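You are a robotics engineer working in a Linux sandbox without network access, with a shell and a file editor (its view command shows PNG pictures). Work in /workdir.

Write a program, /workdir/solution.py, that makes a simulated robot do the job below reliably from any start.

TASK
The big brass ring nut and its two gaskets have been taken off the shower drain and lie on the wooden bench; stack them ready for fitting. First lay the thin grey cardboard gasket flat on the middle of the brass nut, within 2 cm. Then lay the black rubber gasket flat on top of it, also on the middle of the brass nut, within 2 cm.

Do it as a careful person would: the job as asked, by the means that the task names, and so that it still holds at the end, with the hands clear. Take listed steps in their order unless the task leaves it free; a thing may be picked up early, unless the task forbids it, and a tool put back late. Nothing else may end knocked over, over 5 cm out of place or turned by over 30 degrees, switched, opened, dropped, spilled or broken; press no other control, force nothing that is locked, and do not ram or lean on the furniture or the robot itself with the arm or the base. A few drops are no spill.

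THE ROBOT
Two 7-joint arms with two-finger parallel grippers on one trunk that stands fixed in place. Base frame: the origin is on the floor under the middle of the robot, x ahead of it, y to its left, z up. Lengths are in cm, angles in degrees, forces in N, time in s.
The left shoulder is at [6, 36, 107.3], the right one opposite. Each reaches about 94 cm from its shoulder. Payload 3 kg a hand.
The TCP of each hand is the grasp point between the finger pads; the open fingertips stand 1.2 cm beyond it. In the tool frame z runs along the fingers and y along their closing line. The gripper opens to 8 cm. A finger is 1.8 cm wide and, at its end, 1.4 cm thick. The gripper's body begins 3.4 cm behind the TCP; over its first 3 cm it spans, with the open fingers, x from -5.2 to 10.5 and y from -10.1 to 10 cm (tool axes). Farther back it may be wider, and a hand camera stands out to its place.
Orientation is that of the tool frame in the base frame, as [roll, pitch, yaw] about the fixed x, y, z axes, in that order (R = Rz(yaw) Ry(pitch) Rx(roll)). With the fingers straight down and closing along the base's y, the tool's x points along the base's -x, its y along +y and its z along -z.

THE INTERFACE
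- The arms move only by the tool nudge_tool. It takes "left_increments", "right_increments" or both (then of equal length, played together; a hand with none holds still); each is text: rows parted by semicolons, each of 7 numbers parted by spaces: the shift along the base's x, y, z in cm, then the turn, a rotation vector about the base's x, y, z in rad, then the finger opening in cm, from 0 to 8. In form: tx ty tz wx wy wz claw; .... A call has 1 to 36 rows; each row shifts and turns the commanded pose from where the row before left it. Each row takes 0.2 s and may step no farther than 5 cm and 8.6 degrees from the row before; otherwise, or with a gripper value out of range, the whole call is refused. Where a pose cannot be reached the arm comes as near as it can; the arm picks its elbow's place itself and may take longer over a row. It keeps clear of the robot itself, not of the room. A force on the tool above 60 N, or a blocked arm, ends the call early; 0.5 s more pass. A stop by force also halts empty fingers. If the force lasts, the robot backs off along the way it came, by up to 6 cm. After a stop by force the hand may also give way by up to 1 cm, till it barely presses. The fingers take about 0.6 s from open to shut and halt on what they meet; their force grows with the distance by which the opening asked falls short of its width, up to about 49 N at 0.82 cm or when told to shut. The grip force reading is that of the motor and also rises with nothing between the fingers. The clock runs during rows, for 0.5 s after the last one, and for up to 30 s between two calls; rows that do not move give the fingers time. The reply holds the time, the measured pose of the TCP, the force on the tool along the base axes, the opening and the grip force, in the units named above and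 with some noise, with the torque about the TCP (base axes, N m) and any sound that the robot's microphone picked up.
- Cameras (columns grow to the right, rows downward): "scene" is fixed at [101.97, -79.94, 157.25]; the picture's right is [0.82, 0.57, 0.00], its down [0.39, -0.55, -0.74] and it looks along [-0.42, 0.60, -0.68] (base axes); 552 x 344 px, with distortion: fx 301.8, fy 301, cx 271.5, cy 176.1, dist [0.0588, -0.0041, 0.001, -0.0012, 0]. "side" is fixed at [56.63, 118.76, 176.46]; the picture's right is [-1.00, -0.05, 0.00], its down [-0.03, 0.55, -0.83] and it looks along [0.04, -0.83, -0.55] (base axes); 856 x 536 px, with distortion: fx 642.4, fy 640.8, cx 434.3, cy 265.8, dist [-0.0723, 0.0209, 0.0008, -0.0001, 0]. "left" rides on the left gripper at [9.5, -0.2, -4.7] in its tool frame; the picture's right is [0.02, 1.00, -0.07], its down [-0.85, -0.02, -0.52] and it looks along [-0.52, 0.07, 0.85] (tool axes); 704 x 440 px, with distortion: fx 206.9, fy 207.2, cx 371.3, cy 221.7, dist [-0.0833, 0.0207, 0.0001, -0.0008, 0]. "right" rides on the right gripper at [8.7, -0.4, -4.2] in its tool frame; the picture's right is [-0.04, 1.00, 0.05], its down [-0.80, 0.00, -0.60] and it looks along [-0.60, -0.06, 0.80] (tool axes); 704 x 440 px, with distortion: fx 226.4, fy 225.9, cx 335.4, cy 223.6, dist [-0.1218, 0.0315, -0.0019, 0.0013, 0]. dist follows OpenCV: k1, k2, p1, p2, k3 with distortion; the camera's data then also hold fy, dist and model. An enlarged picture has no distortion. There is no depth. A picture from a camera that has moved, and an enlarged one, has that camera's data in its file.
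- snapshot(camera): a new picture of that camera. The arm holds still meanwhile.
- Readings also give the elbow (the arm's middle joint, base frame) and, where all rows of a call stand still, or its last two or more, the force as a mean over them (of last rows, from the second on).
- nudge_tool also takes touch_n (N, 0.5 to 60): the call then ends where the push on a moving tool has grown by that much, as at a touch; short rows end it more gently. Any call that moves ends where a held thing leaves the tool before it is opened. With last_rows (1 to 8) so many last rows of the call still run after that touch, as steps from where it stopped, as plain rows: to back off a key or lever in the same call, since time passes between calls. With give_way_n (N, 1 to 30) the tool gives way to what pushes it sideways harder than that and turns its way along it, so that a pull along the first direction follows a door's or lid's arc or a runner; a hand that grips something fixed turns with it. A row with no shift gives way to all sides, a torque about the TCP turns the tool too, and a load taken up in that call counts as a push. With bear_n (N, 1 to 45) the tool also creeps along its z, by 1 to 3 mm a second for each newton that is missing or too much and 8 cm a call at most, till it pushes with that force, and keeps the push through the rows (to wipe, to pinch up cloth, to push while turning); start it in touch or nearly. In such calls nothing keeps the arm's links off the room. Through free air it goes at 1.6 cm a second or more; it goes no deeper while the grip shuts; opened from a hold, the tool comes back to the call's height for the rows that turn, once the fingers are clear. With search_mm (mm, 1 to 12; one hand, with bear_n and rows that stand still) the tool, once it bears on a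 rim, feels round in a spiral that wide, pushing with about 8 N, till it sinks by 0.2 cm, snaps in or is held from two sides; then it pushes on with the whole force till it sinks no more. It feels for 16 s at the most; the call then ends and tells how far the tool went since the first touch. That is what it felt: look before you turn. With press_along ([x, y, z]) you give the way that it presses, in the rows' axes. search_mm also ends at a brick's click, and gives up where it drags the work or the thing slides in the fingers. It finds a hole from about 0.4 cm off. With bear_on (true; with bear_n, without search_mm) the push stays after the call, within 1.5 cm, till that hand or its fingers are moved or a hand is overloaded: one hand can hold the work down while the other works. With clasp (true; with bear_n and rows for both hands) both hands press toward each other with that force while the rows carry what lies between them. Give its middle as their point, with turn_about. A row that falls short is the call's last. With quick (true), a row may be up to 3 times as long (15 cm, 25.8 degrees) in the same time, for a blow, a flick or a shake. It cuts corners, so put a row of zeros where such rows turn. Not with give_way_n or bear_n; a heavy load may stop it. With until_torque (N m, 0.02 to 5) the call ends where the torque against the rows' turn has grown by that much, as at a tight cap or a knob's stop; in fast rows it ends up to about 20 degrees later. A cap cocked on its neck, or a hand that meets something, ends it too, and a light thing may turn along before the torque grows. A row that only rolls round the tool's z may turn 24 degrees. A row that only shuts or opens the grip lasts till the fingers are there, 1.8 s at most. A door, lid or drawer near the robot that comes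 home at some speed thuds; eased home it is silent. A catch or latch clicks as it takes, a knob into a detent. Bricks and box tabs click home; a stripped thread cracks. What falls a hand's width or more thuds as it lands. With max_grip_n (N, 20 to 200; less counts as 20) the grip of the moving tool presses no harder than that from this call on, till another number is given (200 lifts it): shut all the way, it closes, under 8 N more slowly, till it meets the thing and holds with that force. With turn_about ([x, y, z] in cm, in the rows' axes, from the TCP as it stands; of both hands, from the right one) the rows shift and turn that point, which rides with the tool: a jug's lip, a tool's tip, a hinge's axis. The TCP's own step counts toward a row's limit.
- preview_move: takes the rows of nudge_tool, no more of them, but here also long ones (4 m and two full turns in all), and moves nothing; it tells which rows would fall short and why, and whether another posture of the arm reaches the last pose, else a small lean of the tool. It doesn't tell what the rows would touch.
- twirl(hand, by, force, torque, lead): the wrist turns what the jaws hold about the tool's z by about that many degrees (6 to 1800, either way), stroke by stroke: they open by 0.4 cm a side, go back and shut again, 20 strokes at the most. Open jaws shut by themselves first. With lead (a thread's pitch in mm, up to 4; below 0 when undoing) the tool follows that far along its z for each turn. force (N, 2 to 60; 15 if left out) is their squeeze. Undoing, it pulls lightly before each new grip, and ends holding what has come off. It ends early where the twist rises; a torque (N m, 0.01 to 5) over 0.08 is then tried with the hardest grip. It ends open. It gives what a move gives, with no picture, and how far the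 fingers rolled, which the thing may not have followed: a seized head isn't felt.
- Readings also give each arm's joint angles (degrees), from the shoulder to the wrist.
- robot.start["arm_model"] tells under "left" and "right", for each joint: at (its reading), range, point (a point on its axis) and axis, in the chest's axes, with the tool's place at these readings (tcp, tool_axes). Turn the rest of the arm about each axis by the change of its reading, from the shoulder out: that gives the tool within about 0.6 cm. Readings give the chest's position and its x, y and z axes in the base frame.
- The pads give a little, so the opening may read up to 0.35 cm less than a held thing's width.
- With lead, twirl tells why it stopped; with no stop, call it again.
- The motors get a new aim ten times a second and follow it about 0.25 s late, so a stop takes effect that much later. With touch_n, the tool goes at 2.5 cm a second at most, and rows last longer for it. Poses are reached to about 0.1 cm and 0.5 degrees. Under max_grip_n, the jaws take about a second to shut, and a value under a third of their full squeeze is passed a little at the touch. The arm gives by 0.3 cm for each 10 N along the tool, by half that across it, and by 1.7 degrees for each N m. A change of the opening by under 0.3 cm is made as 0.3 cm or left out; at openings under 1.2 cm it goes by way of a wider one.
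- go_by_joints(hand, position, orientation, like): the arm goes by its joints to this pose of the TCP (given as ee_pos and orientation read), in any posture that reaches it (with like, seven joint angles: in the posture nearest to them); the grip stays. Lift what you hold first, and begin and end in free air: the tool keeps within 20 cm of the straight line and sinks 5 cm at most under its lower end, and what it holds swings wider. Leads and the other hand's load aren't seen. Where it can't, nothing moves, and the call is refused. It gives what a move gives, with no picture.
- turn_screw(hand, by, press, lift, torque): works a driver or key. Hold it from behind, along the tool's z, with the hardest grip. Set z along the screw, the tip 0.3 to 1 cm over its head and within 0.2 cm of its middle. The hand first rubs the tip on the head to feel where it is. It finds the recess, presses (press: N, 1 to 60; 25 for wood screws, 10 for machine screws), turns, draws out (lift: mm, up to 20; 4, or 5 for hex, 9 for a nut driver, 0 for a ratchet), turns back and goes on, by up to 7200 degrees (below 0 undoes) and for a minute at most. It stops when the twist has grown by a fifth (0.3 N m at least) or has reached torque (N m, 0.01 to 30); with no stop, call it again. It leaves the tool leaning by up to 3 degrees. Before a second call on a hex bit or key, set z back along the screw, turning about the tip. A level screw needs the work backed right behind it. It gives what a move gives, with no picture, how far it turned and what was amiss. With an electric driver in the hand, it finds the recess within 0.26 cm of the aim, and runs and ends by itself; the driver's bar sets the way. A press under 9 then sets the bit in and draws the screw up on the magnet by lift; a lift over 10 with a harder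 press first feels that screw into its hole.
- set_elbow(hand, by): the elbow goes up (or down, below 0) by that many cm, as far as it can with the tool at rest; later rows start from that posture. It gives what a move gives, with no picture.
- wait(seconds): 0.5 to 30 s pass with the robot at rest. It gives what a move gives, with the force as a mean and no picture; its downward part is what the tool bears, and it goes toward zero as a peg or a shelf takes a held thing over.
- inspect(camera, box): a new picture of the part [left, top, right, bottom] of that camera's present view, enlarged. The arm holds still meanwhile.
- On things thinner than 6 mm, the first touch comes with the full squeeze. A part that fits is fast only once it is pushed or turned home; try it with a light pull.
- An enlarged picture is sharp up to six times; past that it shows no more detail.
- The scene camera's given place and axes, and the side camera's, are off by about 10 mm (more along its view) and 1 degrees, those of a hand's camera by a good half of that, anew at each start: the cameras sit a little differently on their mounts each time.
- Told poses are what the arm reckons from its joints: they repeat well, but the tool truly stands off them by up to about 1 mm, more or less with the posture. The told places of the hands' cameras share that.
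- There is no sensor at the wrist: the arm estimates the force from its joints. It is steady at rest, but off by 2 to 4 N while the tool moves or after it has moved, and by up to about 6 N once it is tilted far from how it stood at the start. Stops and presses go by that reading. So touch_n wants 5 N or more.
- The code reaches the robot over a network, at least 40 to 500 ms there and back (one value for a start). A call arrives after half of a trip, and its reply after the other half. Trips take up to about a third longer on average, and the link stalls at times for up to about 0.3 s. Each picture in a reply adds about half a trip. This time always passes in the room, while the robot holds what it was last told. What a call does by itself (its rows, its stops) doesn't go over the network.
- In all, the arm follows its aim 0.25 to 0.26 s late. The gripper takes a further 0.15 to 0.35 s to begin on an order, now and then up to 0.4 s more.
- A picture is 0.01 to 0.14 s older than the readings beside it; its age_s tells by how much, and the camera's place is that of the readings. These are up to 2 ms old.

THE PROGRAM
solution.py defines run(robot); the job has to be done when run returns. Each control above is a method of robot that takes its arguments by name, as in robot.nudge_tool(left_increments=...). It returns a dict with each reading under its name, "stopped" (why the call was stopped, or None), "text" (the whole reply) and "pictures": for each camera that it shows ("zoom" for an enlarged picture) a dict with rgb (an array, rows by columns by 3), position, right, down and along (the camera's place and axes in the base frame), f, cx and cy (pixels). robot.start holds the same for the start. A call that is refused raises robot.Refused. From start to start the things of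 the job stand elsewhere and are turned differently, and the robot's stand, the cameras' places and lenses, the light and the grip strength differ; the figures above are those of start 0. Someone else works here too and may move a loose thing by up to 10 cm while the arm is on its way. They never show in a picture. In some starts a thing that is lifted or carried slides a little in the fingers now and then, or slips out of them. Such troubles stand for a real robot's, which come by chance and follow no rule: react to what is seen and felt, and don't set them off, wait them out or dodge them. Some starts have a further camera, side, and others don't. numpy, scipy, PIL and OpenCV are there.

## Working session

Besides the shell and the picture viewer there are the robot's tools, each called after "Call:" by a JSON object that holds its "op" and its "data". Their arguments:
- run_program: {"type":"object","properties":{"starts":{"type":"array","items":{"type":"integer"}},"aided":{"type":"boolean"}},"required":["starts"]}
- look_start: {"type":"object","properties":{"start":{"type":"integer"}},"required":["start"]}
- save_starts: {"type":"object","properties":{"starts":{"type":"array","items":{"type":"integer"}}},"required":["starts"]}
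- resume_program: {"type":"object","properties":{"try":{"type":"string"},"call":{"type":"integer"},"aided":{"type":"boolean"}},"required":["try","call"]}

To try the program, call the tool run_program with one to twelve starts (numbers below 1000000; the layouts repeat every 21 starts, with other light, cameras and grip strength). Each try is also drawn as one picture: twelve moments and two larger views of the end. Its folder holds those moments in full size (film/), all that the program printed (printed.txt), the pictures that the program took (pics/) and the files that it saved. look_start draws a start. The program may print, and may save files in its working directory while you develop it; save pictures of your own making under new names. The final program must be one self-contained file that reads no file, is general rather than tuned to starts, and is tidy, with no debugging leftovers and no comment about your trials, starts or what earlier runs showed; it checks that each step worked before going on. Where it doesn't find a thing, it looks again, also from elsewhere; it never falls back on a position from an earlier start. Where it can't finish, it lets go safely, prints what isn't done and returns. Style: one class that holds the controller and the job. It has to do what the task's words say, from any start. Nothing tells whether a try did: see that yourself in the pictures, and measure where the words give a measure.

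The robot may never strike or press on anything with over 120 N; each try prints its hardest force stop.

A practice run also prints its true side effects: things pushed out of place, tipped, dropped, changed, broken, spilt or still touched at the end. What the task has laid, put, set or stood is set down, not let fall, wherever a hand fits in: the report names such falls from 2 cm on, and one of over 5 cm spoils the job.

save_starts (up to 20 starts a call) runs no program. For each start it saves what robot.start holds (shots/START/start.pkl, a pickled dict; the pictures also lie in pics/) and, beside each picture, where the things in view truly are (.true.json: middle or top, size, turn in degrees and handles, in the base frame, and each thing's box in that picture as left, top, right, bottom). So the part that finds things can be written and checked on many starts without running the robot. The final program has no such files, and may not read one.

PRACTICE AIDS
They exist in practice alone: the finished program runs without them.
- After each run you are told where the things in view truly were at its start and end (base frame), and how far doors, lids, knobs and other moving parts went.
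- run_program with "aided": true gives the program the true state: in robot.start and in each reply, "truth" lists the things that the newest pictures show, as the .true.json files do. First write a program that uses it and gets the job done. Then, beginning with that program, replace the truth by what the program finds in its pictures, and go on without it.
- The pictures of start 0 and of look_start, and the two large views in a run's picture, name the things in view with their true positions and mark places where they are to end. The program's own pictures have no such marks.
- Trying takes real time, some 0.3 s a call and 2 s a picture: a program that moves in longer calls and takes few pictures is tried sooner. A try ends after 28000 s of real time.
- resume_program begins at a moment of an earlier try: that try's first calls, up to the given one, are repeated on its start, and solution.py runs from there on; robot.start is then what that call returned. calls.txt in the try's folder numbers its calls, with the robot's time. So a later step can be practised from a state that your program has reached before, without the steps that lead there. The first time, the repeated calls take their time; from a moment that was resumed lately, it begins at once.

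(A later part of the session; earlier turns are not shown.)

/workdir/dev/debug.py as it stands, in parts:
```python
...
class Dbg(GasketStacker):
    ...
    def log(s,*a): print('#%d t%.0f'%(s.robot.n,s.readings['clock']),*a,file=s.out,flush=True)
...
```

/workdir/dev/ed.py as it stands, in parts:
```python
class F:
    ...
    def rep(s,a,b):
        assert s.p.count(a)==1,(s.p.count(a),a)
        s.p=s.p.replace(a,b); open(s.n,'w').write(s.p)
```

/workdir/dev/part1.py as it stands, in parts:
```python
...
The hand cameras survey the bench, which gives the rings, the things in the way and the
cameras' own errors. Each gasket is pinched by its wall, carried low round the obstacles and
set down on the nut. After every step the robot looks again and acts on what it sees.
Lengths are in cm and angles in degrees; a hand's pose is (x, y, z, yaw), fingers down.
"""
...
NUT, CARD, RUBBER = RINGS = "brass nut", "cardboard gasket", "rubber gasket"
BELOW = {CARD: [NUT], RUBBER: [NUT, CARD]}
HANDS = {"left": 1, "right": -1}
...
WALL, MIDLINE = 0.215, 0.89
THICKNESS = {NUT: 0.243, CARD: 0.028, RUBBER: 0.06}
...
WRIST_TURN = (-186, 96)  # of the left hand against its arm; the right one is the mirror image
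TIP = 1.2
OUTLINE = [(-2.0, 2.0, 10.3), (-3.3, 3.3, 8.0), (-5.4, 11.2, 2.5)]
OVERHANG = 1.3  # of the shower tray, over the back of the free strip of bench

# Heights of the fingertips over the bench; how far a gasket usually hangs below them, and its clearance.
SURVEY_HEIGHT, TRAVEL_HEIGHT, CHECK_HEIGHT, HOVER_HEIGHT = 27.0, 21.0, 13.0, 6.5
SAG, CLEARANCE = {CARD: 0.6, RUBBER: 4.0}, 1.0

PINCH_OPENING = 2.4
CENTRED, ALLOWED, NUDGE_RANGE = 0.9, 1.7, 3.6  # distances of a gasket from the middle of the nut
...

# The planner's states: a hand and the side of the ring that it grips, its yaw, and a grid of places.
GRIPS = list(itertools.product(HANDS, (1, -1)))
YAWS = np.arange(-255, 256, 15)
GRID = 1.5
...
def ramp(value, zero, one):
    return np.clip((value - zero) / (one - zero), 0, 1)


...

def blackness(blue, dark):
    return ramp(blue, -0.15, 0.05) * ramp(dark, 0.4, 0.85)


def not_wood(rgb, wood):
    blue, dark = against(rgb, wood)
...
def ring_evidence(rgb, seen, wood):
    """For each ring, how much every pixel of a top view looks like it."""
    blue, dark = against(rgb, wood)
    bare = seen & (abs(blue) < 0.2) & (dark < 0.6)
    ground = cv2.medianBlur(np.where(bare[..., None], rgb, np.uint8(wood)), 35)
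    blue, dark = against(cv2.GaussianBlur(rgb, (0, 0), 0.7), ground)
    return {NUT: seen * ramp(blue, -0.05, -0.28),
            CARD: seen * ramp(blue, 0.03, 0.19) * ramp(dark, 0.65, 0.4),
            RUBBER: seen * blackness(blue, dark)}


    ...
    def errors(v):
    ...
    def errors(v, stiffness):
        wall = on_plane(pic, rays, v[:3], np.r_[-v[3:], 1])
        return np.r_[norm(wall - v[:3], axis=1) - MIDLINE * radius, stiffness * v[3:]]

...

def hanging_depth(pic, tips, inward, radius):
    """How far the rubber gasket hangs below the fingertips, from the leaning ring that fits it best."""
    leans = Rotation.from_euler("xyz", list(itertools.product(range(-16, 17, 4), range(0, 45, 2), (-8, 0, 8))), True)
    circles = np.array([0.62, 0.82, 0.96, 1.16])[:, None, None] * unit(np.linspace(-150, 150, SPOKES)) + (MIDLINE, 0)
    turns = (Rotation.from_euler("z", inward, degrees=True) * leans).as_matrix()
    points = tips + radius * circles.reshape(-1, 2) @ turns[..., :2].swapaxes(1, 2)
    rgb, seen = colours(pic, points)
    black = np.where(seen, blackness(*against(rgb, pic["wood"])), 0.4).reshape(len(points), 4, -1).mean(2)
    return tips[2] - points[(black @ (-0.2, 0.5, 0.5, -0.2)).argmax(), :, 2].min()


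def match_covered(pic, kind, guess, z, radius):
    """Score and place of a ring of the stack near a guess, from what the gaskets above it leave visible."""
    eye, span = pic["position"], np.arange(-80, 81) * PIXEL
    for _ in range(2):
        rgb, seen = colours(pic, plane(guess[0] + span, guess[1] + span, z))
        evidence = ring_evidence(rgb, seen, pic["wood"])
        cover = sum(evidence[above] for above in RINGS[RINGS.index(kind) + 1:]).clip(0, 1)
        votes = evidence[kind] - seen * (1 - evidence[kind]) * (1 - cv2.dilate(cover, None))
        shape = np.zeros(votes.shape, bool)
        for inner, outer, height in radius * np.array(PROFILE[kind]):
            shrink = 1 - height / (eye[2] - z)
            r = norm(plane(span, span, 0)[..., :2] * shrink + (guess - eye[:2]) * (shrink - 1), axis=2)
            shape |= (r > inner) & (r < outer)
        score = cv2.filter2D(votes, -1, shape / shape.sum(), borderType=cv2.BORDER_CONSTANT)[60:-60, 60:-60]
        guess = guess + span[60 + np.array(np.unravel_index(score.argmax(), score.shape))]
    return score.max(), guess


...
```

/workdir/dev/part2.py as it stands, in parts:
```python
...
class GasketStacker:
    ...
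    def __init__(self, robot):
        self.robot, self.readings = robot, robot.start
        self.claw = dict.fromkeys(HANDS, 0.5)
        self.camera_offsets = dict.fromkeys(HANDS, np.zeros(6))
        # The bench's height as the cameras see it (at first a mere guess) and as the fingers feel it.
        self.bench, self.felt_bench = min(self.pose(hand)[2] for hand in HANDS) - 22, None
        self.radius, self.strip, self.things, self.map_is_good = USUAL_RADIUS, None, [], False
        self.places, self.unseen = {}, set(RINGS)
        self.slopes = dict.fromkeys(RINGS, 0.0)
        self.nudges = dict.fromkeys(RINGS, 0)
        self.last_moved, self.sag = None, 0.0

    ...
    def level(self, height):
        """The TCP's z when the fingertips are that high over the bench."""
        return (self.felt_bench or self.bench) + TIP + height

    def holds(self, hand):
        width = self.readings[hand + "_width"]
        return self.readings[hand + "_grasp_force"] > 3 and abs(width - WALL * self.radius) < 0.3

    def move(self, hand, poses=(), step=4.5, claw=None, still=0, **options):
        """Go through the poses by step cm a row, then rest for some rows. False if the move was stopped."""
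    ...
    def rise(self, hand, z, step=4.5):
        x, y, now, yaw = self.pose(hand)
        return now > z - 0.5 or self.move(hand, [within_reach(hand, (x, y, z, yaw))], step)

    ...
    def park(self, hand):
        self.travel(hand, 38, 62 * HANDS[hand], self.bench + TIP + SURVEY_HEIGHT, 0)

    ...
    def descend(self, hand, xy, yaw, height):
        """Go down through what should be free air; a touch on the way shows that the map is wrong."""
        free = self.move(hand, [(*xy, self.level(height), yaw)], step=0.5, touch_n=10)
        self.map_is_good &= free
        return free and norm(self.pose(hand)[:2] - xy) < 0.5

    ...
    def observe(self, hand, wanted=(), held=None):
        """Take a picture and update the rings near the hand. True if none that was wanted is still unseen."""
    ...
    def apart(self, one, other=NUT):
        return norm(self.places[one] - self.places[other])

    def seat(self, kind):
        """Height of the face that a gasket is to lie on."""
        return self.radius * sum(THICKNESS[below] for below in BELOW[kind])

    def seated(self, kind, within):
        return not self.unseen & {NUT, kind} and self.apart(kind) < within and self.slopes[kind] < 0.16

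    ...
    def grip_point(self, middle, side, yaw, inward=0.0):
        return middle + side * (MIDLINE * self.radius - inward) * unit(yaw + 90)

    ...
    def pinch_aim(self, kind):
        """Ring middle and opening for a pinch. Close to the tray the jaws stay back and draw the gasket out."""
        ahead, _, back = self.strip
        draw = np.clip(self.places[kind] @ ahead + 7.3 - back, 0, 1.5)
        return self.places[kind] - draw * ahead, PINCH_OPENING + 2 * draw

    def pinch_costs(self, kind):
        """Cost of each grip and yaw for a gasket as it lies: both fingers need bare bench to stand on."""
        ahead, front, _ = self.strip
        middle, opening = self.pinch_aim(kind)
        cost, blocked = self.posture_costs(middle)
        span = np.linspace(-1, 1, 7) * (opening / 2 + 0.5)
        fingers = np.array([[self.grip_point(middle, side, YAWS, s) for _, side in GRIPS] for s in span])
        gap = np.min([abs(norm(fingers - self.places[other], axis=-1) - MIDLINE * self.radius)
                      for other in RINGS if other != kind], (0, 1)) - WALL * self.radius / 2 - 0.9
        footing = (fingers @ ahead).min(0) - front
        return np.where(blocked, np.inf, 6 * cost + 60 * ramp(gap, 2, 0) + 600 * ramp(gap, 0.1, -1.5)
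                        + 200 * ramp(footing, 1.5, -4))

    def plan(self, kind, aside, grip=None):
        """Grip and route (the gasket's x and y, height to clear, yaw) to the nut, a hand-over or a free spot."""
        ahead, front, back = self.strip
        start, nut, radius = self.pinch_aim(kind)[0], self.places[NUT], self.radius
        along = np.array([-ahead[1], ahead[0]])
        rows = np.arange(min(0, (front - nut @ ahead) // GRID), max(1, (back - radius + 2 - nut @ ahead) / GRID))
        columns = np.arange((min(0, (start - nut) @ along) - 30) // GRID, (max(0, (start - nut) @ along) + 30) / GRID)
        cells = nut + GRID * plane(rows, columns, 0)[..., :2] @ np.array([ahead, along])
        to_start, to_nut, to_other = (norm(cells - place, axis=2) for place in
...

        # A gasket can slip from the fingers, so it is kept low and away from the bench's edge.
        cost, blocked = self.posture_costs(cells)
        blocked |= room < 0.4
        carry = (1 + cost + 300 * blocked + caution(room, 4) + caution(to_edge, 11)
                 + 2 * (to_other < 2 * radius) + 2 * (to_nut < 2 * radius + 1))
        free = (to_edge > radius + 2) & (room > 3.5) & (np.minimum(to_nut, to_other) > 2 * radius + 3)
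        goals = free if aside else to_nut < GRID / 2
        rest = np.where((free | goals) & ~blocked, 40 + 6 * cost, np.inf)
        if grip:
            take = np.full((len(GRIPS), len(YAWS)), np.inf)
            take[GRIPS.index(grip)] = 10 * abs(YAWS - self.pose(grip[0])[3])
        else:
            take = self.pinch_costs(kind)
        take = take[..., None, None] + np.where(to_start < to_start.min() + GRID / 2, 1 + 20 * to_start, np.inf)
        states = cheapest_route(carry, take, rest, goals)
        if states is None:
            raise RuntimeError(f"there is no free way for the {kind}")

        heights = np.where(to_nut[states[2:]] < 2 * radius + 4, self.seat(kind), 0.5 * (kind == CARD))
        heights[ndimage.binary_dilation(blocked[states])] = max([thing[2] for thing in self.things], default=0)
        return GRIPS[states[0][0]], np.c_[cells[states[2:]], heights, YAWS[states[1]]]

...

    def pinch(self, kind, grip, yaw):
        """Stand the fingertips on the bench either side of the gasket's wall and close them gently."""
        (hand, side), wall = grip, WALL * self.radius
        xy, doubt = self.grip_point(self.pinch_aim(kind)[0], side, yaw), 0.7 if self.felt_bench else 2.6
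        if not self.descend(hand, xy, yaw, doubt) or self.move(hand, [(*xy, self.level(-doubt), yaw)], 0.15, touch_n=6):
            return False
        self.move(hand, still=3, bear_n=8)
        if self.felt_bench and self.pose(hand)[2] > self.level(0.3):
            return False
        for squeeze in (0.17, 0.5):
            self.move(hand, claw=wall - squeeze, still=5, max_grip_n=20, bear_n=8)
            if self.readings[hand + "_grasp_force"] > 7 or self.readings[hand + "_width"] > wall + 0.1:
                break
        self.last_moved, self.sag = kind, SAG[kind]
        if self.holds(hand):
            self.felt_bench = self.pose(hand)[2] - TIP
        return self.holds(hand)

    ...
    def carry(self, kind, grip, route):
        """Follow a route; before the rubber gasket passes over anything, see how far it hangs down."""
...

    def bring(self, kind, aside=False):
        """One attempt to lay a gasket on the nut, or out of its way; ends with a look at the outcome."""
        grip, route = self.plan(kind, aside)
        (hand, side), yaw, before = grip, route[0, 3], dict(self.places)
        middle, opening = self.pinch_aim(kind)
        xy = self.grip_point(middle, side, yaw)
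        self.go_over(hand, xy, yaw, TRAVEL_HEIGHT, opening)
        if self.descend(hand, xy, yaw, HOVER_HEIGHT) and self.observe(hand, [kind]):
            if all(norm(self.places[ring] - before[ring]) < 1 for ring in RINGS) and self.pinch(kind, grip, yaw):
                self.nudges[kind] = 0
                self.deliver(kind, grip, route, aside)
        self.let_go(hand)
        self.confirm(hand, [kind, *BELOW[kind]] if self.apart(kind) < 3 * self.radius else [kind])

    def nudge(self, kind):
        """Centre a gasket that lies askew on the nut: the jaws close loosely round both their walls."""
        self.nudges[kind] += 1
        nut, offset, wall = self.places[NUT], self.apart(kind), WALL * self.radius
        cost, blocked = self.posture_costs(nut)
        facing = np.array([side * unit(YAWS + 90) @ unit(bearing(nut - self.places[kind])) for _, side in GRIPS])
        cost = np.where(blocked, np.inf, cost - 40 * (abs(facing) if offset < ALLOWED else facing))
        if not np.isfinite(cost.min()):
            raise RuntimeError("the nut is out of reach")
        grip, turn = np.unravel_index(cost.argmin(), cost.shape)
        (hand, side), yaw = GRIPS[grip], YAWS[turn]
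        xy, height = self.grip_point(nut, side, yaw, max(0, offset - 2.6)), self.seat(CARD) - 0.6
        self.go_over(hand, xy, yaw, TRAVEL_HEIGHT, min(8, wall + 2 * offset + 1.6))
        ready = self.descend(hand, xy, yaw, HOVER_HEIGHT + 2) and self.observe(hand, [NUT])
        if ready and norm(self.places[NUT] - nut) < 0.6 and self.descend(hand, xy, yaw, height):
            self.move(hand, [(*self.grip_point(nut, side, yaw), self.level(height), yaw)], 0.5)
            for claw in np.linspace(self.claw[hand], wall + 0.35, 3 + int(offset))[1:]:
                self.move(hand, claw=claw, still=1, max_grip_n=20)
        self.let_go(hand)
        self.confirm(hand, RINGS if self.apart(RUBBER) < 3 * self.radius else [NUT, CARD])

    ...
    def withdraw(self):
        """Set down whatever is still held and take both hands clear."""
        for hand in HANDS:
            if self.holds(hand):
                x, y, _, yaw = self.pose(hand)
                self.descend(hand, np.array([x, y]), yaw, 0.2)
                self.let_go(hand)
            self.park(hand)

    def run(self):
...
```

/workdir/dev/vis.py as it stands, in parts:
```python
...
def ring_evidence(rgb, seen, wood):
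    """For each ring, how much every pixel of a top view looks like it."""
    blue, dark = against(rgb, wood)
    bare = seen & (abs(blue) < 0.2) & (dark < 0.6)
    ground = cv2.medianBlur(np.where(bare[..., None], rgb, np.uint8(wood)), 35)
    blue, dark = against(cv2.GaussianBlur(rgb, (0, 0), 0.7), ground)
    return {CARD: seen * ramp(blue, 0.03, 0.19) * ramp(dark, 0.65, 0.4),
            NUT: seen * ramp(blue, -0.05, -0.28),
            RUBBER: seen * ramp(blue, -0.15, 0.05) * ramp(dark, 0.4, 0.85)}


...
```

```bash
cd /workdir/dev && cat debug.py build.sh sum.py ed.py show.py; ls
```

```text
import time as _time, pickle as _pickle, traceback as _tb
_TN={CARD:'cardboard gasket',NUT:'brass lock nut',RUBBER:'flat rubber gasket'}
def _f(a): return np.round(np.asarray(a,float),1).tolist()
class _Spy:
    def __init__(s,r): s.r=r; s.start=r.start; s.Refused=r.Refused; s.T={}; s.n=0
    def __getattr__(s,k):
        def call(**kw):
            s.n+=1; rep=getattr(s.r,k)(**kw)
            if k=='snapshot':
                t=rep.get('truth') or []
                if isinstance(t,dict): t=t.get('things',[])
                s.T={x['name']:x for x in t}
            return rep
        return call
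class Dbg(GasketStacker):
    def __init__(s,r): s.out=open('log.txt','w'); super().__init__(_Spy(r))
    def log(s,*a): print('#%d t%.0f'%(s.robot.n,s.readings['clock']),*a,file=s.out,flush=True)
    def move(s,h,poses=(),step=4.5,claw=None,still=0,**o):
        ok=super().move(h,poses,step,claw,still,**o)
        if not ok and o.get('touch_n')!=6: s.log('  STOP',s.readings['stopped'][:90],_f(s.pose(h)-[0,0,s.level(0),0]),'w',s.readings[h+'_width'],'g',s.readings[h+'_grasp_force'],o)
        elif ok and len(poses) and (norm((s.pose(h)-poses[-1])[:3])>0.4 or abs(s.pose(h)[3]-poses[-1][3])>2): s.log('  SHORT',h,_f(s.pose(h)),_f(poses[-1]),s.readings[h+'_joint angles'])
        return ok
    def picture(s,h,*a,**k):
        p=super().picture(h,*a,**k); s.pic=p
        _pickle.dump(dict(pic={k:v for k,v in p.items() if k not in('rgb','clear')},clear=np.packbits(p['clear']),T=s.robot.T,bench=s.bench,radius=s.radius,places=dict(s.places),strip=s.strip),open('p%03d.pkl'%s.robot.n,'wb'))
        return p
    def map_bench(s,v):
        t=_time.process_time(); super().map_bench(v)
        s.log('map z %.2f R %.2f'%(s.bench,s.radius),{k[:4]:_f(p) for k,p in s.places.items()},'strip',_f([bearing(s.strip[0]),*s.strip[1:]]),[_f([*t_[0],*t_[1:]]) for t_ in s.things],'cpu %.1f'%(_time.process_time()-t))
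    def observe(s,h,wanted=(),held=None):
        old=dict(s.places); ok=super().observe(h,wanted,held); o=[]; seen={k for k in RINGS if s.places[k] is not old[k]}; wanted=s.unseen
        for k in RINGS:
            t=s.robot.T.get(_TN[k])
            if k in seen or k in wanted or k==held:
                o.append('%s%s %s s%.2f sc%.2f'%(k[:4],'' if k in seen else '(held)' if k==held else ' MISSING',_f(s.places[k]),s.slopes[k],s.pic['sights'].get(k,[0])[0])+(' [err %.2f h%.1f tilt%s]'%(norm(s.places[k]-t['centre'][:2]),t['centre'][2]-s.level(0)+TIP,t['tilt']) if t else ''))
        s.log('  see@%.0f'%(s.pose(h)[2]-s.level(0)),' | '.join(o)); return ok
    def plan(s,kind,aside,grip=None):
        t=_time.process_time(); g,r=super().plan(kind,aside,grip)
        s.log('PLAN',kind[:4],'aside' if aside else '',g,len(r),_f(r[0]),'->',_f(r[-1]),'top %.0f'%r[:,2].max(),'edge %.1f'%((r[:,:2]@s.strip[0]).min()-s.strip[1]),'cpu %.1f'%(_time.process_time()-t)); return g,r
    def pinch(s,kind,grip,yaw):
        ok=super().pinch(kind,grip,yaw); h=grip[0]; s.log('  pinch','ok' if ok else 'MISS','z %.2f'%s.pose(h)[2],'w',s.readings[h+'_width'],'g',s.readings[h+'_grasp_force']); return ok
    def set_down(s,*a): s.log('  set_down sag %.1f'%s.sag); super().set_down(*a)
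    def nudge(s,kind): s.log('NUDGE',kind[:4],'%.1f'%s.apart(kind)); super().nudge(kind)
def run(robot):
    d=Dbg(robot)
    try: d.run()
    except Exception: d.log(_tb.format_exc()); raise
    d.log('END')
#!/bin/bash
cd /workdir; cat dev/part1.py dev/part2.py $(for x in "$@"; do echo dev/$x.py; done) > solution.py; python3 -c "import solution"; wc -l solution.py
import sys,glob,re
for run in sorted(sum([glob.glob(f'/workdir/runs/{a}*') for a in sys.argv[1:]],[])):
    o=[]
    for l in open(run+'/log.txt'):
        n=l.split()[0] if l.split() else ''
        if ' PLAN ' in l: o.append('\n  '+n+' '+re.sub(r"[\(\)', ]",'',re.search(r'PLAN (.*?\))',l)[1])+' e'+l.split()[-3]+(' HIGH' if float(l.split()[-5])>3 else ''))
        elif ' see@' in l:
            at=re.search(r'see(@\S+)',l)[1]
            for part in l.split(at)[1].split('|'):
                e=re.search(r'err (\S+)',part); k=part.split()[0]; sl=re.search(r' s(\d\.\d+)',part); ti=re.search(r'tilt(\d+)',part)
                if 'MISSING' in part: o.append(f'{n}{at}:{k}-MISSING')
                elif e and float(e[1])>0.45 and 'held' not in k: o.append(f'{n}{at}:{k}-err{e[1]}')
                elif sl and float(sl[1])>0.1 and 'held' not in k and (not ti or int(ti[1])<4): o.append(f'{n}{at}:{k}-slope{sl[1]}')
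        elif 'STOP' in l: o.append(n+(' LOST' if 'held thing' in l else ' STOP'+l.split('):')[1][:60])+'@'+re.search(r'\[\S+ \S+ (\S+),',l)[1])
        elif 'SHORT' in l:
            a,b=[eval(x) for x in re.findall(r'\[.*?\]',l)[:2]]
            if max(abs(x-y) for x,y in zip(a,b))>0.65: o.append(f'{n} SHORT{a}{b}')
        elif 'MISS' in l: o.append(l.strip())
        elif 'NUDGE' in l or ' map ' in l and o: o.append('\n  '+l.strip()[:60])
        elif 'sag' in l and float(l.split()[-1])>1: o.append('sag'+l.split()[-1])
        elif not l.startswith('#') or 'Traceback' in l: o.append(l)
    print(run.split('/')[-1],*o)
class F:
    def __init__(s,n): s.n='/workdir/dev/'+n; s.p=open(s.n).read()
    def rep(s,a,b):
        assert s.p.count(a)==1,(s.p.count(a),a)
        s.p=s.p.replace(a,b); open(s.n,'w').write(s.p)
import sys; sys.path.insert(0,'dev'); from rep import *; from solution import *
ims=[]
for a in sys.argv[1:]:
    r,s,n=a.split(':'); d=load(f'{r}_start{s}',int(n)); im=d['pic']['rgb'][:,:,::-1].copy(); pic=d['pic']
    for k,(sc,rays) in pic['sights'].items():
        for q in project(pic,on_plane(pic,rays,[0,0,d['bench']])): cv2.circle(im,tuple(map(int,q)),1,{NUT:(255,0,0),CARD:(0,255,0),RUBBER:(0,0,255)}[k],-1)
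    cv2.putText(im,a,(5,20),0,0.6,(0,0,255),2); ims.append(im)
if len(ims)%2: ims.append(ims[0]*0)
cv2.imwrite('dev/m.png',np.vstack([np.hstack(ims[i:i+2]) for i in range(0,len(ims),2)]))
base.py
build.sh
common.py
debug.py
ed.py
ev.py
exp1.py
exp2.py
exp3.py
hang.py
m.png
m0.png
m1.png
mont.py
offline.py
part1.py
part1_v1.py
part2.py
part2_v1.py
prep.py
rep.py
show.py
state0.pkl
state1.pkl
state10.pkl
state11.pkl
state12.pkl
state13.pkl
state14.pkl
state15.pkl
state16.pkl
state17.pkl
state18.pkl
state19.pkl
state2.pkl
state20.pkl
state23.pkl
state24.pkl
state3.pkl
state39.pkl
state4.pkl
state5.pkl
state6.pkl
state7.pkl
state8.pkl
state9.pkl
sum.py
v1.py
v10.py
v2.py
v3.py
v4.py
v5.py
v6.py
v7.py
v8.py
v9.py
vis.py
vn.py
vt.py
```

```bash
cd /workdir/dev && cat exp3.py; cat offline.py; cat ev.py; for d in ../runs/019*; do echo $d; grep -v "see@\| map " $d/log.txt | head -30; done | head -120
```

```text
def run(robot):
    s=Dbg(robot); s.survey()
    for kind,ds in ((RUBBER,(0.1,0.3,0.6,1.0,1.5,0.6)),(CARD,(0.0,0.2,0.4))):
      grip,route=s.plan(kind,False); h=grip[0]; w0=2*(1-WALL)*s.radius-3.0
      s.go_over(h,s.places[kind],0,TRAVEL_HEIGHT,w0-1.5)
      for i,d in enumerate(ds):
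        yaw=5*i-10
        s.move(h,[(*s.places[kind],s.level(HOVER_HEIGHT),yaw)]); s.observe(h,[kind]); s.log('SQ',d); xy=s.places[kind]
        doubt=0.7 if s.felt_bench else 2.6
        s.descend(h,xy,yaw,doubt); s.move(h,[(*xy,s.level(-doubt),yaw)],0.15,touch_n=6); s.move(h,still=3,bear_n=6)
        s.move(h,claw=w0+d,still=5,bear_n=6); s.felt_bench=s.pose(h)[2]-TIP
        s.log('  pinch ask %.2f'%(w0+d),s.readings[h+'_width'],s.readings[h+'_grasp_force'])
        x,y=xy
        s.move(h,[(x,y,s.level(4),yaw)],1.2); s.observe(h,[],kind); s.log('  g',s.readings[h+'_grasp_force'],s.readings[h+'_width'])
        s.move(h,[(x,y+4,s.level(4),yaw),(x,y,s.level(4),yaw)]*2,3.2,still=5); s.observe(h,[],kind); s.log('  g',s.readings[h+'_grasp_force'],s.readings[h+'_width'])
        s.move(h,[(x,y,s.level(0.2),yaw)],1); s.move(h,claw=w0-1.5,still=3); s.rise(h,s.level(HOVER_HEIGHT))
import sys,time; sys.path.insert(0,'dev'); sys.path.insert(0,'.')
from common import survey,SURV
import solution as M; from solution import *; from prep import *
ims=[]
for s in (map(int,sys.argv[1:]) if sys.argv[1:] else SURV[:21]):
    S=survey(s); zt=S['T']['cardboard gasket']['foot_top_z'][0]
    class Rb: start=S['start']
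    G=GasketStacker(Rb); V=[sight_rings(prep(v,M),zt,5.35*1.06**np.arange(-2,3)) for v in S['views']]
    G.bench,G.radius,G.places,off=adjust(*agree(V,zt+np.arange(-6,6,.5)))
    st=bench_edges(V[:2],G.bench,np.array([*G.places.values()]))
    G.map_bench([corrected(p,off[p['hand']]) for p in V]); out=[]
    xm=G.strip[1]+15; im=np.full((200,520,3),255,np.uint8); px=lambda p:(int(260-3*p[1]),int(100-3*(p[0]-xm)))
    a=G.strip[0]; al=np.array([-a[1],a[0]])
    for d in G.strip[1:]: cv2.line(im,px(a*d+al*90),px(a*d-al*90),(0,0,0))
    for t in G.things: cv2.circle(im,px(t[0]),int(3*t[1]),(0,0,255),-1)
    for k,p in G.places.items(): cv2.circle(im,px(p),int(3*G.radius),(0,160,255) if k==NUT else (90,90,90),2)
    for k in (CARD,RUBBER):
        for _ in range(3):
            t0=time.time(); g,r=G.plan(k,False); out.append('%s %s%+d yaw %d..%d top %.0f edge %.1f'%(k[:4],g[0][0],g[1],r[0,3],r[-1,3],r[:,2].max(),(r[:,:2]@a).min()-G.strip[1]))
            col=(0,150,0) if g[0]=='left' else (255,0,0)
            for q in r: cv2.circle(im,px(q),1,col if q[2]<10 else (255,0,255),-1)
            for q in (r[0],r[len(r)//2],r[-1]):
                tcp=G.grip_point(q[:2],g[1],q[3])
                for x0,x1,h in OUTLINE: cv2.polylines(im,[np.array([px(tcp+x*unit(q[3]+180)+y*unit(q[3]+90)) for x,y in((x0,-h),(x1,-h),(x1,h),(x0,h))])],True,col)
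            G.places[k]=r[-1,:2]
            if G.apart(k)<1: break
    cv2.putText(im,str(s),(2,15),0,0.5,(0,0,0)); ims.append(im)
    print(s,np.round([bearing(st[0])-bearing(a),st[1]-G.strip[1],st[2]-G.strip[2]],1),[np.round([*t[0],*t[1:]]).astype(int).tolist() for t in G.things],' | '.join(out),flush=True)
while len(ims)%3: ims.append(ims[0]*0)
cv2.imwrite('dev/m.png',np.vstack([np.hstack(ims[i:i+3]) for i in range(0,len(ims),3)]))
import sys; sys.path.insert(0,'dev'); from rep import *; from solution import *
rows=[]
for a in sys.argv[1:]:
    r,s,n=a.split(':'); d=load(f'{r}_start{s}',int(n)); pic=d['pic']; c=d['T'][NUT]['centre'] if d['T'][NUT] else d['places'][NUT]
    span=np.arange(-80,81)*PIXEL; rgb,seen=colours(pic,plane(c[0]+span,c[1]+span,d['bench']+1.5)); E=ring_evidence(rgb,seen,pic['wood']); b,k=against(rgb,pic['wood'])
    g=lambda x:np.repeat(np.uint8(255*np.clip(x,0,1))[...,None],3,2)
    ims=[rgb[...,::-1],np.uint8(255*np.stack([E[k_] for k_ in RINGS],-1)),g(0.5+b/1.2),g(0.25+k/2.5)]
    rows.append(np.vstack([cv2.resize(i[38:-38,38:-38],None,fx=3,fy=3,interpolation=0) for i in ims]))
cv2.imwrite('dev/m.png',np.hstack(rows))
../runs/019_start0
#32 t59 PLAN rubb  ('right', -1) 25 [74.2, -52.1, 0.0, 15.0] -> [77.5, -16.2, 1.6, 15.0] top 2 edge 16.1 cpu 0.1
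#36 t76 SQ 0.1
#40 t87   pinch ask 6.15 6.09 0.1
#42 t89   g 0.0 6.09
#44 t92   g 0.0 6.09
#49 t99 SQ 0.3
#53 t109   pinch ask 6.35 6.12 0.1
#55 t110   g 0.1 6.12
#57 t114   g 0.1 6.12
#62 t120 SQ 0.6
#66 t134   pinch ask 6.65 6.19 0.1
#68 t136   g 0.1 6.23
#70 t139   g 0.1 6.19
#75 t146 SQ 1.0
#79 t160   pinch ask 7.05 6.26 0.1
#81 t162   g 0.1 6.26
#83 t165   g 0.0 6.26
#88 t172 SQ 1.5
#92 t186   pinch ask 7.55 6.47 0.1
#94 t188   g 0.1 6.47
#96 t191   g 0.0 6.47
#101 t197 SQ 0.6
#105 t212   pinch ask 6.65 6.23 0.2
#107 t213   g 0.0 6.23
#109 t216   g 0.0 6.23
#112 t222 PLAN card  ('left', 1) 21 [70.4, 27.4, 0.5, 30.0] -> [70.1, -2.6, 1.4, 30.0] top 1 edge 11.6 cpu 0.1
#117 t232 SQ 0.0
#121 t242   pinch ask 6.05 6.05 0.1
#123 t243   g 0.0 6.05
#125 t247   g 0.0 6.05
../runs/019_start12
#32 t57 PLAN rubb  ('left', -1) 13 [69.6, 5.5, 0.0, 15.0] -> [67.3, 23.4, 1.4, 15.0] top 1 edge 14.2 cpu 0.1
#35 t71 SQ 0.1
#39 t82   pinch ask 5.23 5.12 0.1
#41 t83   g 0.0 5.13
#43 t87   g 0.0 5.13
#48 t93 SQ 0.3
#52 t102   pinch ask 5.43 5.2 0.1
#54 t104   g 0.0 5.2
#56 t107   g 0.1 5.2
#61 t113 SQ 0.6
#65 t126   pinch ask 5.73 5.25 0.0
#67 t128   g 0.1 5.25
#69 t131   g 0.1 5.25
#74 t137 SQ 1.0
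#78 t151   pinch ask 6.13 5.37 0.0
#79 t152   SHORT left [69.0, 5.3, 80.5, 4.9] [69.0, 5.1, 80.9, 5.0] [9.6, 49.0, 19.7, 88.4, -20.0, 46.4, 41.9]
#80 t152   g 0.0 5.36
#82 t156   g 0.1 5.36
#87 t161 SQ 1.5
#91 t175   pinch ask 6.63 5.36 0.1
#93 t177   g 0.0 5.36
#95 t180   g 0.0 5.36
#100 t186 SQ 0.6
#104 t199   pinch ask 5.73 5.29 0.0
#105 t201   SHORT left [68.8, 5.4, 80.5, 15.1] [68.8, 5.2, 80.9, 15.0] [12.0, 47.8, 16.6, 89.6, -17.5, 45.2, 51.0]
#106 t201   g 0.0 5.29
#108 t204   g 0.1 5.29
#111 t209 PLAN card  ('left', -1) 14 [67.9, 42.9, 0.5, 15.0] -> [67.3, 23.4, 1.3, 15.0] top 1 edge 14.2 cpu 0.1
#115 t215 SQ 0.0
#119 t224   pinch ask 5.13 5.08 0.0
../runs/019_start19
#32 t64 PLAN rubb  ('right', -1) 13 [76.6, -9.4, 0.0, -60.0] -> [69.1, 8.6, 1.5, -60.0] top 2 edge 9.1 cpu 0.1
#36 t82 SQ 0.1
#40 t93   pinch ask 6.05 5.95 0.0
#41 t95   SHORT right [75.8, -9.4, 87.3, -10.4] [75.9, -9.3, 87.7, -10.0] [14.1, 49.2, 9.6, 74.1, -8.6, 57.4, 35.4]
#42 t95   g 0.0 5.95
#44 t99   g 0.0 5.95
#49 t106 SQ 0.3
#53 t116   pinch ask 6.25 6.0 0.2
#54 t118   SHORT right [75.9, -9.4, 87.2, -5.0] [75.9, -9.1, 87.7, -5.0] [14.1, 49.3, 9.4, 73.9, -8.5, 57.5, 29.9]
#55 t118   g 0.0 6.0
#57 t121   g 0.1 6.0
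#62 t128 SQ 0.6
#66 t142   pinch ask 6.55 6.06 0.0
#67 t144   SHORT right [76.0, -9.2, 87.2, -0.1] [76.0, -9.0, 87.7, 0.0] [14.2, 49.9, 9.6, 72.7, -8.0, 58.3, 24.8]
#68 t144   g 0.1 6.08
#70 t148   g 0.1 6.08
#75 t154 SQ 1.0
#79 t169   pinch ask 6.95 6.16 0.1
#81 t170   g 0.0 6.16
#83 t174   g 0.0 6.16
#88 t180 SQ 1.5
#92 t195   pinch ask 7.45 6.16 0.1
#93 t197   SHORT right [76.0, -8.9, 87.2, 10.0] [76.0, -8.6, 87.7, 10.0] [14.8, 50.1, 9.3, 72.4, -8.7, 58.5, 15.4]
#94 t197   g 0.2 6.17
#96 t200   g 0.0 6.17
#101 t207 SQ 0.6
#105 t221   pinch ask 6.55 6.06 0.1
#107 t223   g 0.1 6.1
#109 t227   g 0.0 6.1
#112 t232 PLAN card  ('left', -1) 35 [70.5, 59.6, 0.5, 60.0] -> [69.0, 8.6, 1.4, 60.0] top 1 edge 9.0 cpu 0.1
```

```bash
cd /workdir/dev && cat > e1.py <<'EOF'
from ed import F
a=F('part1.py')
a.rep('''cameras' own errors. Each gasket is pinched by its wall, carried low round the obstacles and
set down on the nut. After every step the robot looks again and acts on what it sees.
''','''cameras' own errors. The cardboard gasket is pinched by its wall. The rubber one would droop
in that grip, so the fingers spread inside it. Each is carried low round the obstacles and set
down on the nut. After every step the robot looks again and acts on what it sees.
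''')
a.rep('''TIP = 1.2
''','''TIP, FINGER = 1.2, 1.5
''')
a.rep('''# Heights of the fingertips over the bench; how far a gasket usually hangs below them, and its clearance.
SURVEY_HEIGHT, TRAVEL_HEIGHT, CHECK_HEIGHT, HOVER_HEIGHT = 27.0, 21.0, 13.0, 6.5
SAG, CLEARANCE = {CARD: 0.6, RUBBER: 4.0}, 1.0
''','''# Heights of the fingertips over the bench, and over whatever a carried gasket passes.
SURVEY_HEIGHT, TRAVEL_HEIGHT, CHECK_HEIGHT, HOVER_HEIGHT = 27.0, 21.0, 13.0, 6.5
CLEARANCE = 1.6
''')
a.rep('''# The planner's states: a hand and the side of the ring that it grips, its yaw, and a grid of places.
GRIPS = list(itertools.product(HANDS, (1, -1)))
''','''# The planner's states: a hand and where it grips (either wall or the inside), its yaw, and a grid of places.
INSIDE = 0
GRIPS = list(itertools.product(HANDS, (1, INSIDE, -1)))
BY_WALL = np.array([side != INSIDE for _, side in GRIPS])
''')
i=a.p.index('def hanging_depth'); j=a.p.index('def match_covered')
a.rep(a.p[i:j],'')
a.rep('''def blackness(blue, dark):
    return ramp(blue, -0.15, 0.05) * ramp(dark, 0.4, 0.85)


''','')
a.rep('seen * blackness(blue, dark)','seen * ramp(blue, -0.15, 0.05) * ramp(dark, 0.4, 0.85)')

b=F('part2.py')
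b.rep('self.last_moved, self.sag = None, 0.0','self.last_moved = self.grip = None')
b.rep('''    def holds(self, hand):
        width = self.readings[hand + "_width"]
        return self.readings[hand + "_grasp_force"] > 3 and abs(width - WALL * self.radius) < 0.3
''','''    def bore(self):
        """The opening at which the backs of the fingers meet the inside of a ring."""
        return 2 * ((1 - WALL) * self.radius - FINGER)

    def holds(self):
        hand, side = self.grip
        width = self.readings[hand + "_width"]
        if side == INSIDE:
            return self.bore() - 0.5 < width < self.claw[hand] - 0.2
        return self.readings[hand + "_grasp_force"] > 3 and abs(width - WALL * self.radius) < 0.3
''')
b.rep('''        span = np.linspace(-1, 1, 7) * (opening / 2 + 0.5)
        fingers = np.array([[self.grip_point(middle, side, YAWS, s) for _, side in GRIPS] for s in span])
''','''        overlaps = any(self.apart(kind, other) < 1.85 * self.radius for other in RINGS if other != kind)
        blocked[~BY_WALL] |= overlaps or opening > PINCH_OPENING
        span = np.linspace(-1, 1, 7) * (opening / 2 + 0.5)
        fingers = np.array([[self.grip_point(middle, side, YAWS, s) for _, side in GRIPS] for s in span])
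''')
b.rep('''        rest = np.where((free | goals) & ~blocked, 40 + 6 * cost, np.inf)
''','''        rest = np.where((free | goals) & ~blocked, 40 + 6 * cost, np.inf)
        if kind == CARD:
            carry[~BY_WALL] = np.inf
        else:  # by its wall the limp gasket is only drawn to a free spot
            carry[BY_WALL] += np.where(blocked[BY_WALL], np.inf, 5 + 60 * ramp(to_nut, 2 * radius + 3, 0))
            rest[BY_WALL] += np.where(free, 0, np.inf)
''')
b.rep('''        heights = np.where(to_nut[states[2:]] < 2 * radius + 4, self.seat(kind), 0.5 * (kind == CARD))
''','''        heights = np.where(to_nut[states[2:]] < 2 * radius + 4, self.seat(kind), THICKNESS[RUBBER] * radius)
''')
i=b.p.index('    def pinch(self'); j=b.p.index('    def bring(')
b.rep(b.p[i:j],'''    def take(self, kind, grip, yaw):
        """Stand the fingertips on the bench; close them gently on the gasket's wall or spread them inside it."""
        (hand, side), wall = grip, WALL * self.radius
        xy, doubt = self.grip_point(self.pinch_aim(kind)[0], side, yaw), 0.7 if self.felt_bench else 2.6
        if not self.descend(hand, xy, yaw, doubt) or self.move(hand, [(*xy, self.level(-doubt), yaw)], 0.15, touch_n=6):
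            return False
        self.move(hand, still=3, bear_n=8)
        if self.felt_bench and self.pose(hand)[2] > self.level(0.3):
            return False
        self.last_moved, self.grip = kind, grip
        for claw in (self.bore() + 0.7, self.bore() + 1.2) if side == INSIDE else (wall - 0.17, wall - 0.5):
            self.move(hand, claw=claw, still=5, max_grip_n=20, bear_n=8)
            if self.readings[hand + "_grasp_force"] > 7 or abs(self.readings[hand + "_width"] - claw) > 0.3:
                break
        if self.holds():
            self.felt_bench = self.pose(hand)[2] - TIP
        return self.holds()

    def follow(self, kind, route):
        """Carry a gasket along a route, climbing before and sinking after each of its higher parts."""
        hand, side = self.grip
        poses = [self.pose(hand)]
        for *middle, height, heading in route:
            pose = (*self.grip_point(middle, side, heading), self.level(height + CLEARANCE), heading)
            lower, higher = sorted((poses[-1], pose), key=lambda p: p[2])
            poses += [(*lower[:2], higher[2], lower[3]), pose]
        arrived = self.rise(hand, poses[1][2], 1.2) and self.move(hand, poses[1:], 3.2)
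        x, y, _, yaw = self.pose(hand)
        self.places[kind] = self.grip_point((x, y), -side, yaw)
        return arrived and norm(self.places[kind] - route[-1, :2]) < 1.5

    def set_down(self, middle, seat):
        hand, side = self.grip
        _, _, z, yaw = self.pose(hand)
        xy = self.grip_point(middle, side, yaw)
        self.move(hand, [(*xy, z, yaw), (*xy, self.level(seat + 0.2), yaw)], 0.5, touch_n=7)

    def deliver(self, kind, route, aside):
        """Take a held gasket to the route's end, making sure of the nut before it is laid there."""
        hand = self.grip[0]
        for _ in range(5):
            onto_nut = norm(route[-1, :2] - self.places[NUT]) < GRID
            arrived = self.follow(kind, route)
            if not self.holds():
                return
            if not arrived:
                aside, self.map_is_good = True, False
            elif not onto_nut:
                return self.set_down(route[-1, :2], 0)
            elif not self.observe(hand, BELOW[kind], kind) or (kind == RUBBER and not self.seated(CARD, ALLOWED)):
                aside = True
            elif self.apart(kind) < 1.5:
                return self.set_down(self.places[NUT], self.seat(kind))
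            route = self.plan(kind, aside)[1]
        raise RuntimeError(f"the {kind} could not be carried on")

    def let_go(self, hand):
        if self.grip:
            self.move(hand, claw=PINCH_OPENING, still=3)
        self.grip = None
        self.rise(hand, self.level(CHECK_HEIGHT), 2.5)

''')
b.rep('def plan(self, kind, aside, grip=None):','def plan(self, kind, aside):')
b.rep('''        if grip:
            take = np.full((len(GRIPS), len(YAWS)), np.inf)
            take[GRIPS.index(grip)] = 10 * abs(YAWS - self.pose(grip[0])[3])
''','''        if self.grip:
            take = np.full((len(GRIPS), len(YAWS)), np.inf)
            take[GRIPS.index(self.grip)] = 10 * abs(YAWS - self.pose(self.grip[0])[3])
''')
b.rep('self.pinch(kind, grip, yaw):','self.take(kind, grip, yaw):')
b.rep('self.deliver(kind, grip, route, aside)','self.deliver(kind, route, aside)')
b.rep('cost = np.where(blocked, np.inf, cost - 40','cost = np.where(blocked | ~BY_WALL[:, None], np.inf, cost - 40')
b.rep('''                self.move(hand, claw=claw, still=1, max_grip_n=20)
''','''                self.move(hand, claw=claw, still=1, max_grip_n=20)
            self.move(hand, claw=PINCH_OPENING, still=3)
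''')
b.rep('''        for hand in HANDS:
            if self.holds(hand):
                x, y, _, yaw = self.pose(hand)
                self.descend(hand, np.array([x, y]), yaw, 0.2)
                self.let_go(hand)
            self.park(hand)
''','''        if self.grip:
            hand = self.grip[0]
            self.descend(hand, self.pose(hand)[:2], self.pose(hand)[3], 0.2)
            self.let_go(hand)
        for hand in HANDS:
            self.park(hand)
''')
d=F('debug.py')
d.rep("def plan(s,kind,aside,grip=None):","def plan(s,kind,aside):")
d.rep("super().plan(kind,aside,grip)","super().plan(kind,aside)")
d.rep("def pinch(s,kind,grip,yaw):","def take(s,kind,grip,yaw):")
d.rep("super().pinch(kind,grip,yaw)","super().take(kind,grip,yaw)")
d.rep("'w',s.readings[h+'_width'],'g',s.readings[h+'_grasp_force']); return ok","'ask %.2f'%s.claw[h],'w',s.readings[h+'_width'],'g',s.readings[h+'_grasp_force']); return ok")
d.rep("s.log('  set_down sag %.1f'%s.sag)","s.log('  set_down')")
EOF
python3 e1.py && ./build.sh debug && cd .. && timeout 550 python3 dev/offline.py | sed 's/\[\[.*\]\]//'
```

```text
959 solution.py
0 [ 0.  -2.5  1.5]  card l-1 yaw -30..-30 top 0 edge 13.0 | card r+1 yaw 75..75 top 1 edge 13.0 | rubb r+0 yaw 30..30 top 2 edge 14.5
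1 [-1. -2.  0.]  card l-1 yaw -15..0 top 1 edge 18.1 | rubb r+0 yaw 135..135 top 0 edge 9.1 | rubb l-1 yaw 0..15 top 1 edge 15.1 | rubb l+0 yaw -30..-15 top 1 edge 19.6
2 [ 0.  -1.   0.5]  card l-1 yaw -30..-30 top 1 edge -0.0 | rubb l+0 yaw 0..0 top 1 edge 10.5
3 [-0.5 -2.   0.5]  card l+1 yaw -15..30 top 1 edge 18.6 | rubb l+0 yaw 0..0 top 1 edge 6.6
4 [0. 0. 0.]  card r-1 yaw 240..240 top 1 edge 7.5 | rubb r+1 yaw 30..30 top 0 edge 22.5 | rubb r+0 yaw 0..0 top 2 edge 7.5
5 [-0.5 -0.5  1. ]  card r+1 yaw 15..15 top 1 edge 7.6 | rubb r+0 yaw 0..0 top 1 edge 6.1
6 [ 0. -1.  0.]  card r-1 yaw -45..-45 top 1 edge 6.9 | rubb r+0 yaw -15..-15 top 1 edge 6.9
7 [ 0.5 -1.   0. ] [] card l-1 yaw -135..-135 top 0 edge 17.1 | card r-1 yaw -45..-45 top 1 edge 17.1 | rubb r-1 yaw -30..-30 top 1 edge 18.6 | rubb r+0 yaw 0..0 top 1 edge 17.1
8 [ 0.  -1.   0.5]  card l-1 yaw 60..60 top 1 edge 5.4 | rubb r+0 yaw -15..-15 top 1 edge 8.4
9 [ 0.5 -0.5  0.5]  card l-1 yaw -30..-30 top 1 edge 2.7 | rubb r+0 yaw 120..120 top 2 edge 8.7
10 [ 0.  -0.5  3.5]  card r-1 yaw 0..0 top 1 edge 5.9 | rubb r+0 yaw 15..15 top 1 edge 11.9
11 [-0.5 -1.   0. ]  card l-1 yaw -30..-30 top 1 edge 9.6 | rubb r+1 yaw 30..30 top 1 edge 0.6 | rubb r+0 yaw 0..0 top 1 edge 9.6
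12 [ 0.  -0.5  1. ]  card l-1 yaw 15..15 top 1 edge 14.7 | rubb l+0 yaw 30..30 top 1 edge 14.7
13 [-1.  -2.5  0. ]  card l+1 yaw 15..-15 top 0 edge 18.5 | card l-1 yaw 15..-15 top 1 edge 9.5 | rubb r+0 yaw 30..0 top 1 edge 3.5
14 [ 0.5 -2.  -1. ]  card l-1 yaw -15..-15 top 1 edge 11.4 | rubb r+0 yaw 30..30 top 2 edge 11.4
15 [ 2. -4.  2.]  card l+1 yaw 30..30 top 0 edge 8.0 | card r-1 yaw -30..-30 top 1 edge 3.5 | rubb r-1 yaw -30..-30 top 1 edge 18.5 | rubb r+0 yaw 0..15 top 1 edge 8.0
16 [ 0.  -2.  -0.5]  card l-1 yaw -60..-60 top 1 edge 8.5 | rubb r+0 yaw 0..-15 top 2 edge 5.5
17 [ 0.5 -1.5 -0.5] [] card l-1 yaw 75..75 top 1 edge 4.6 | rubb l+0 yaw 30..30 top 2 edge 9.1
18 [-1.  -1.   0.5]  card r-1 yaw -45..-15 top 1 edge 2.6 | rubb r+0 yaw 15..0 top 2 edge 14.6
19 [ 0.  -3.   1.5]  card l-1 yaw 60..60 top 1 edge 9.0 | rubb r+0 yaw 45..45 top 2 edge 9.0
20 [ 0.5 -1.5  0. ]  card r-1 yaw -30..-30 top 1 edge 2.7 | rubb r+0 yaw 0..0 top 2 edge 8.7
```

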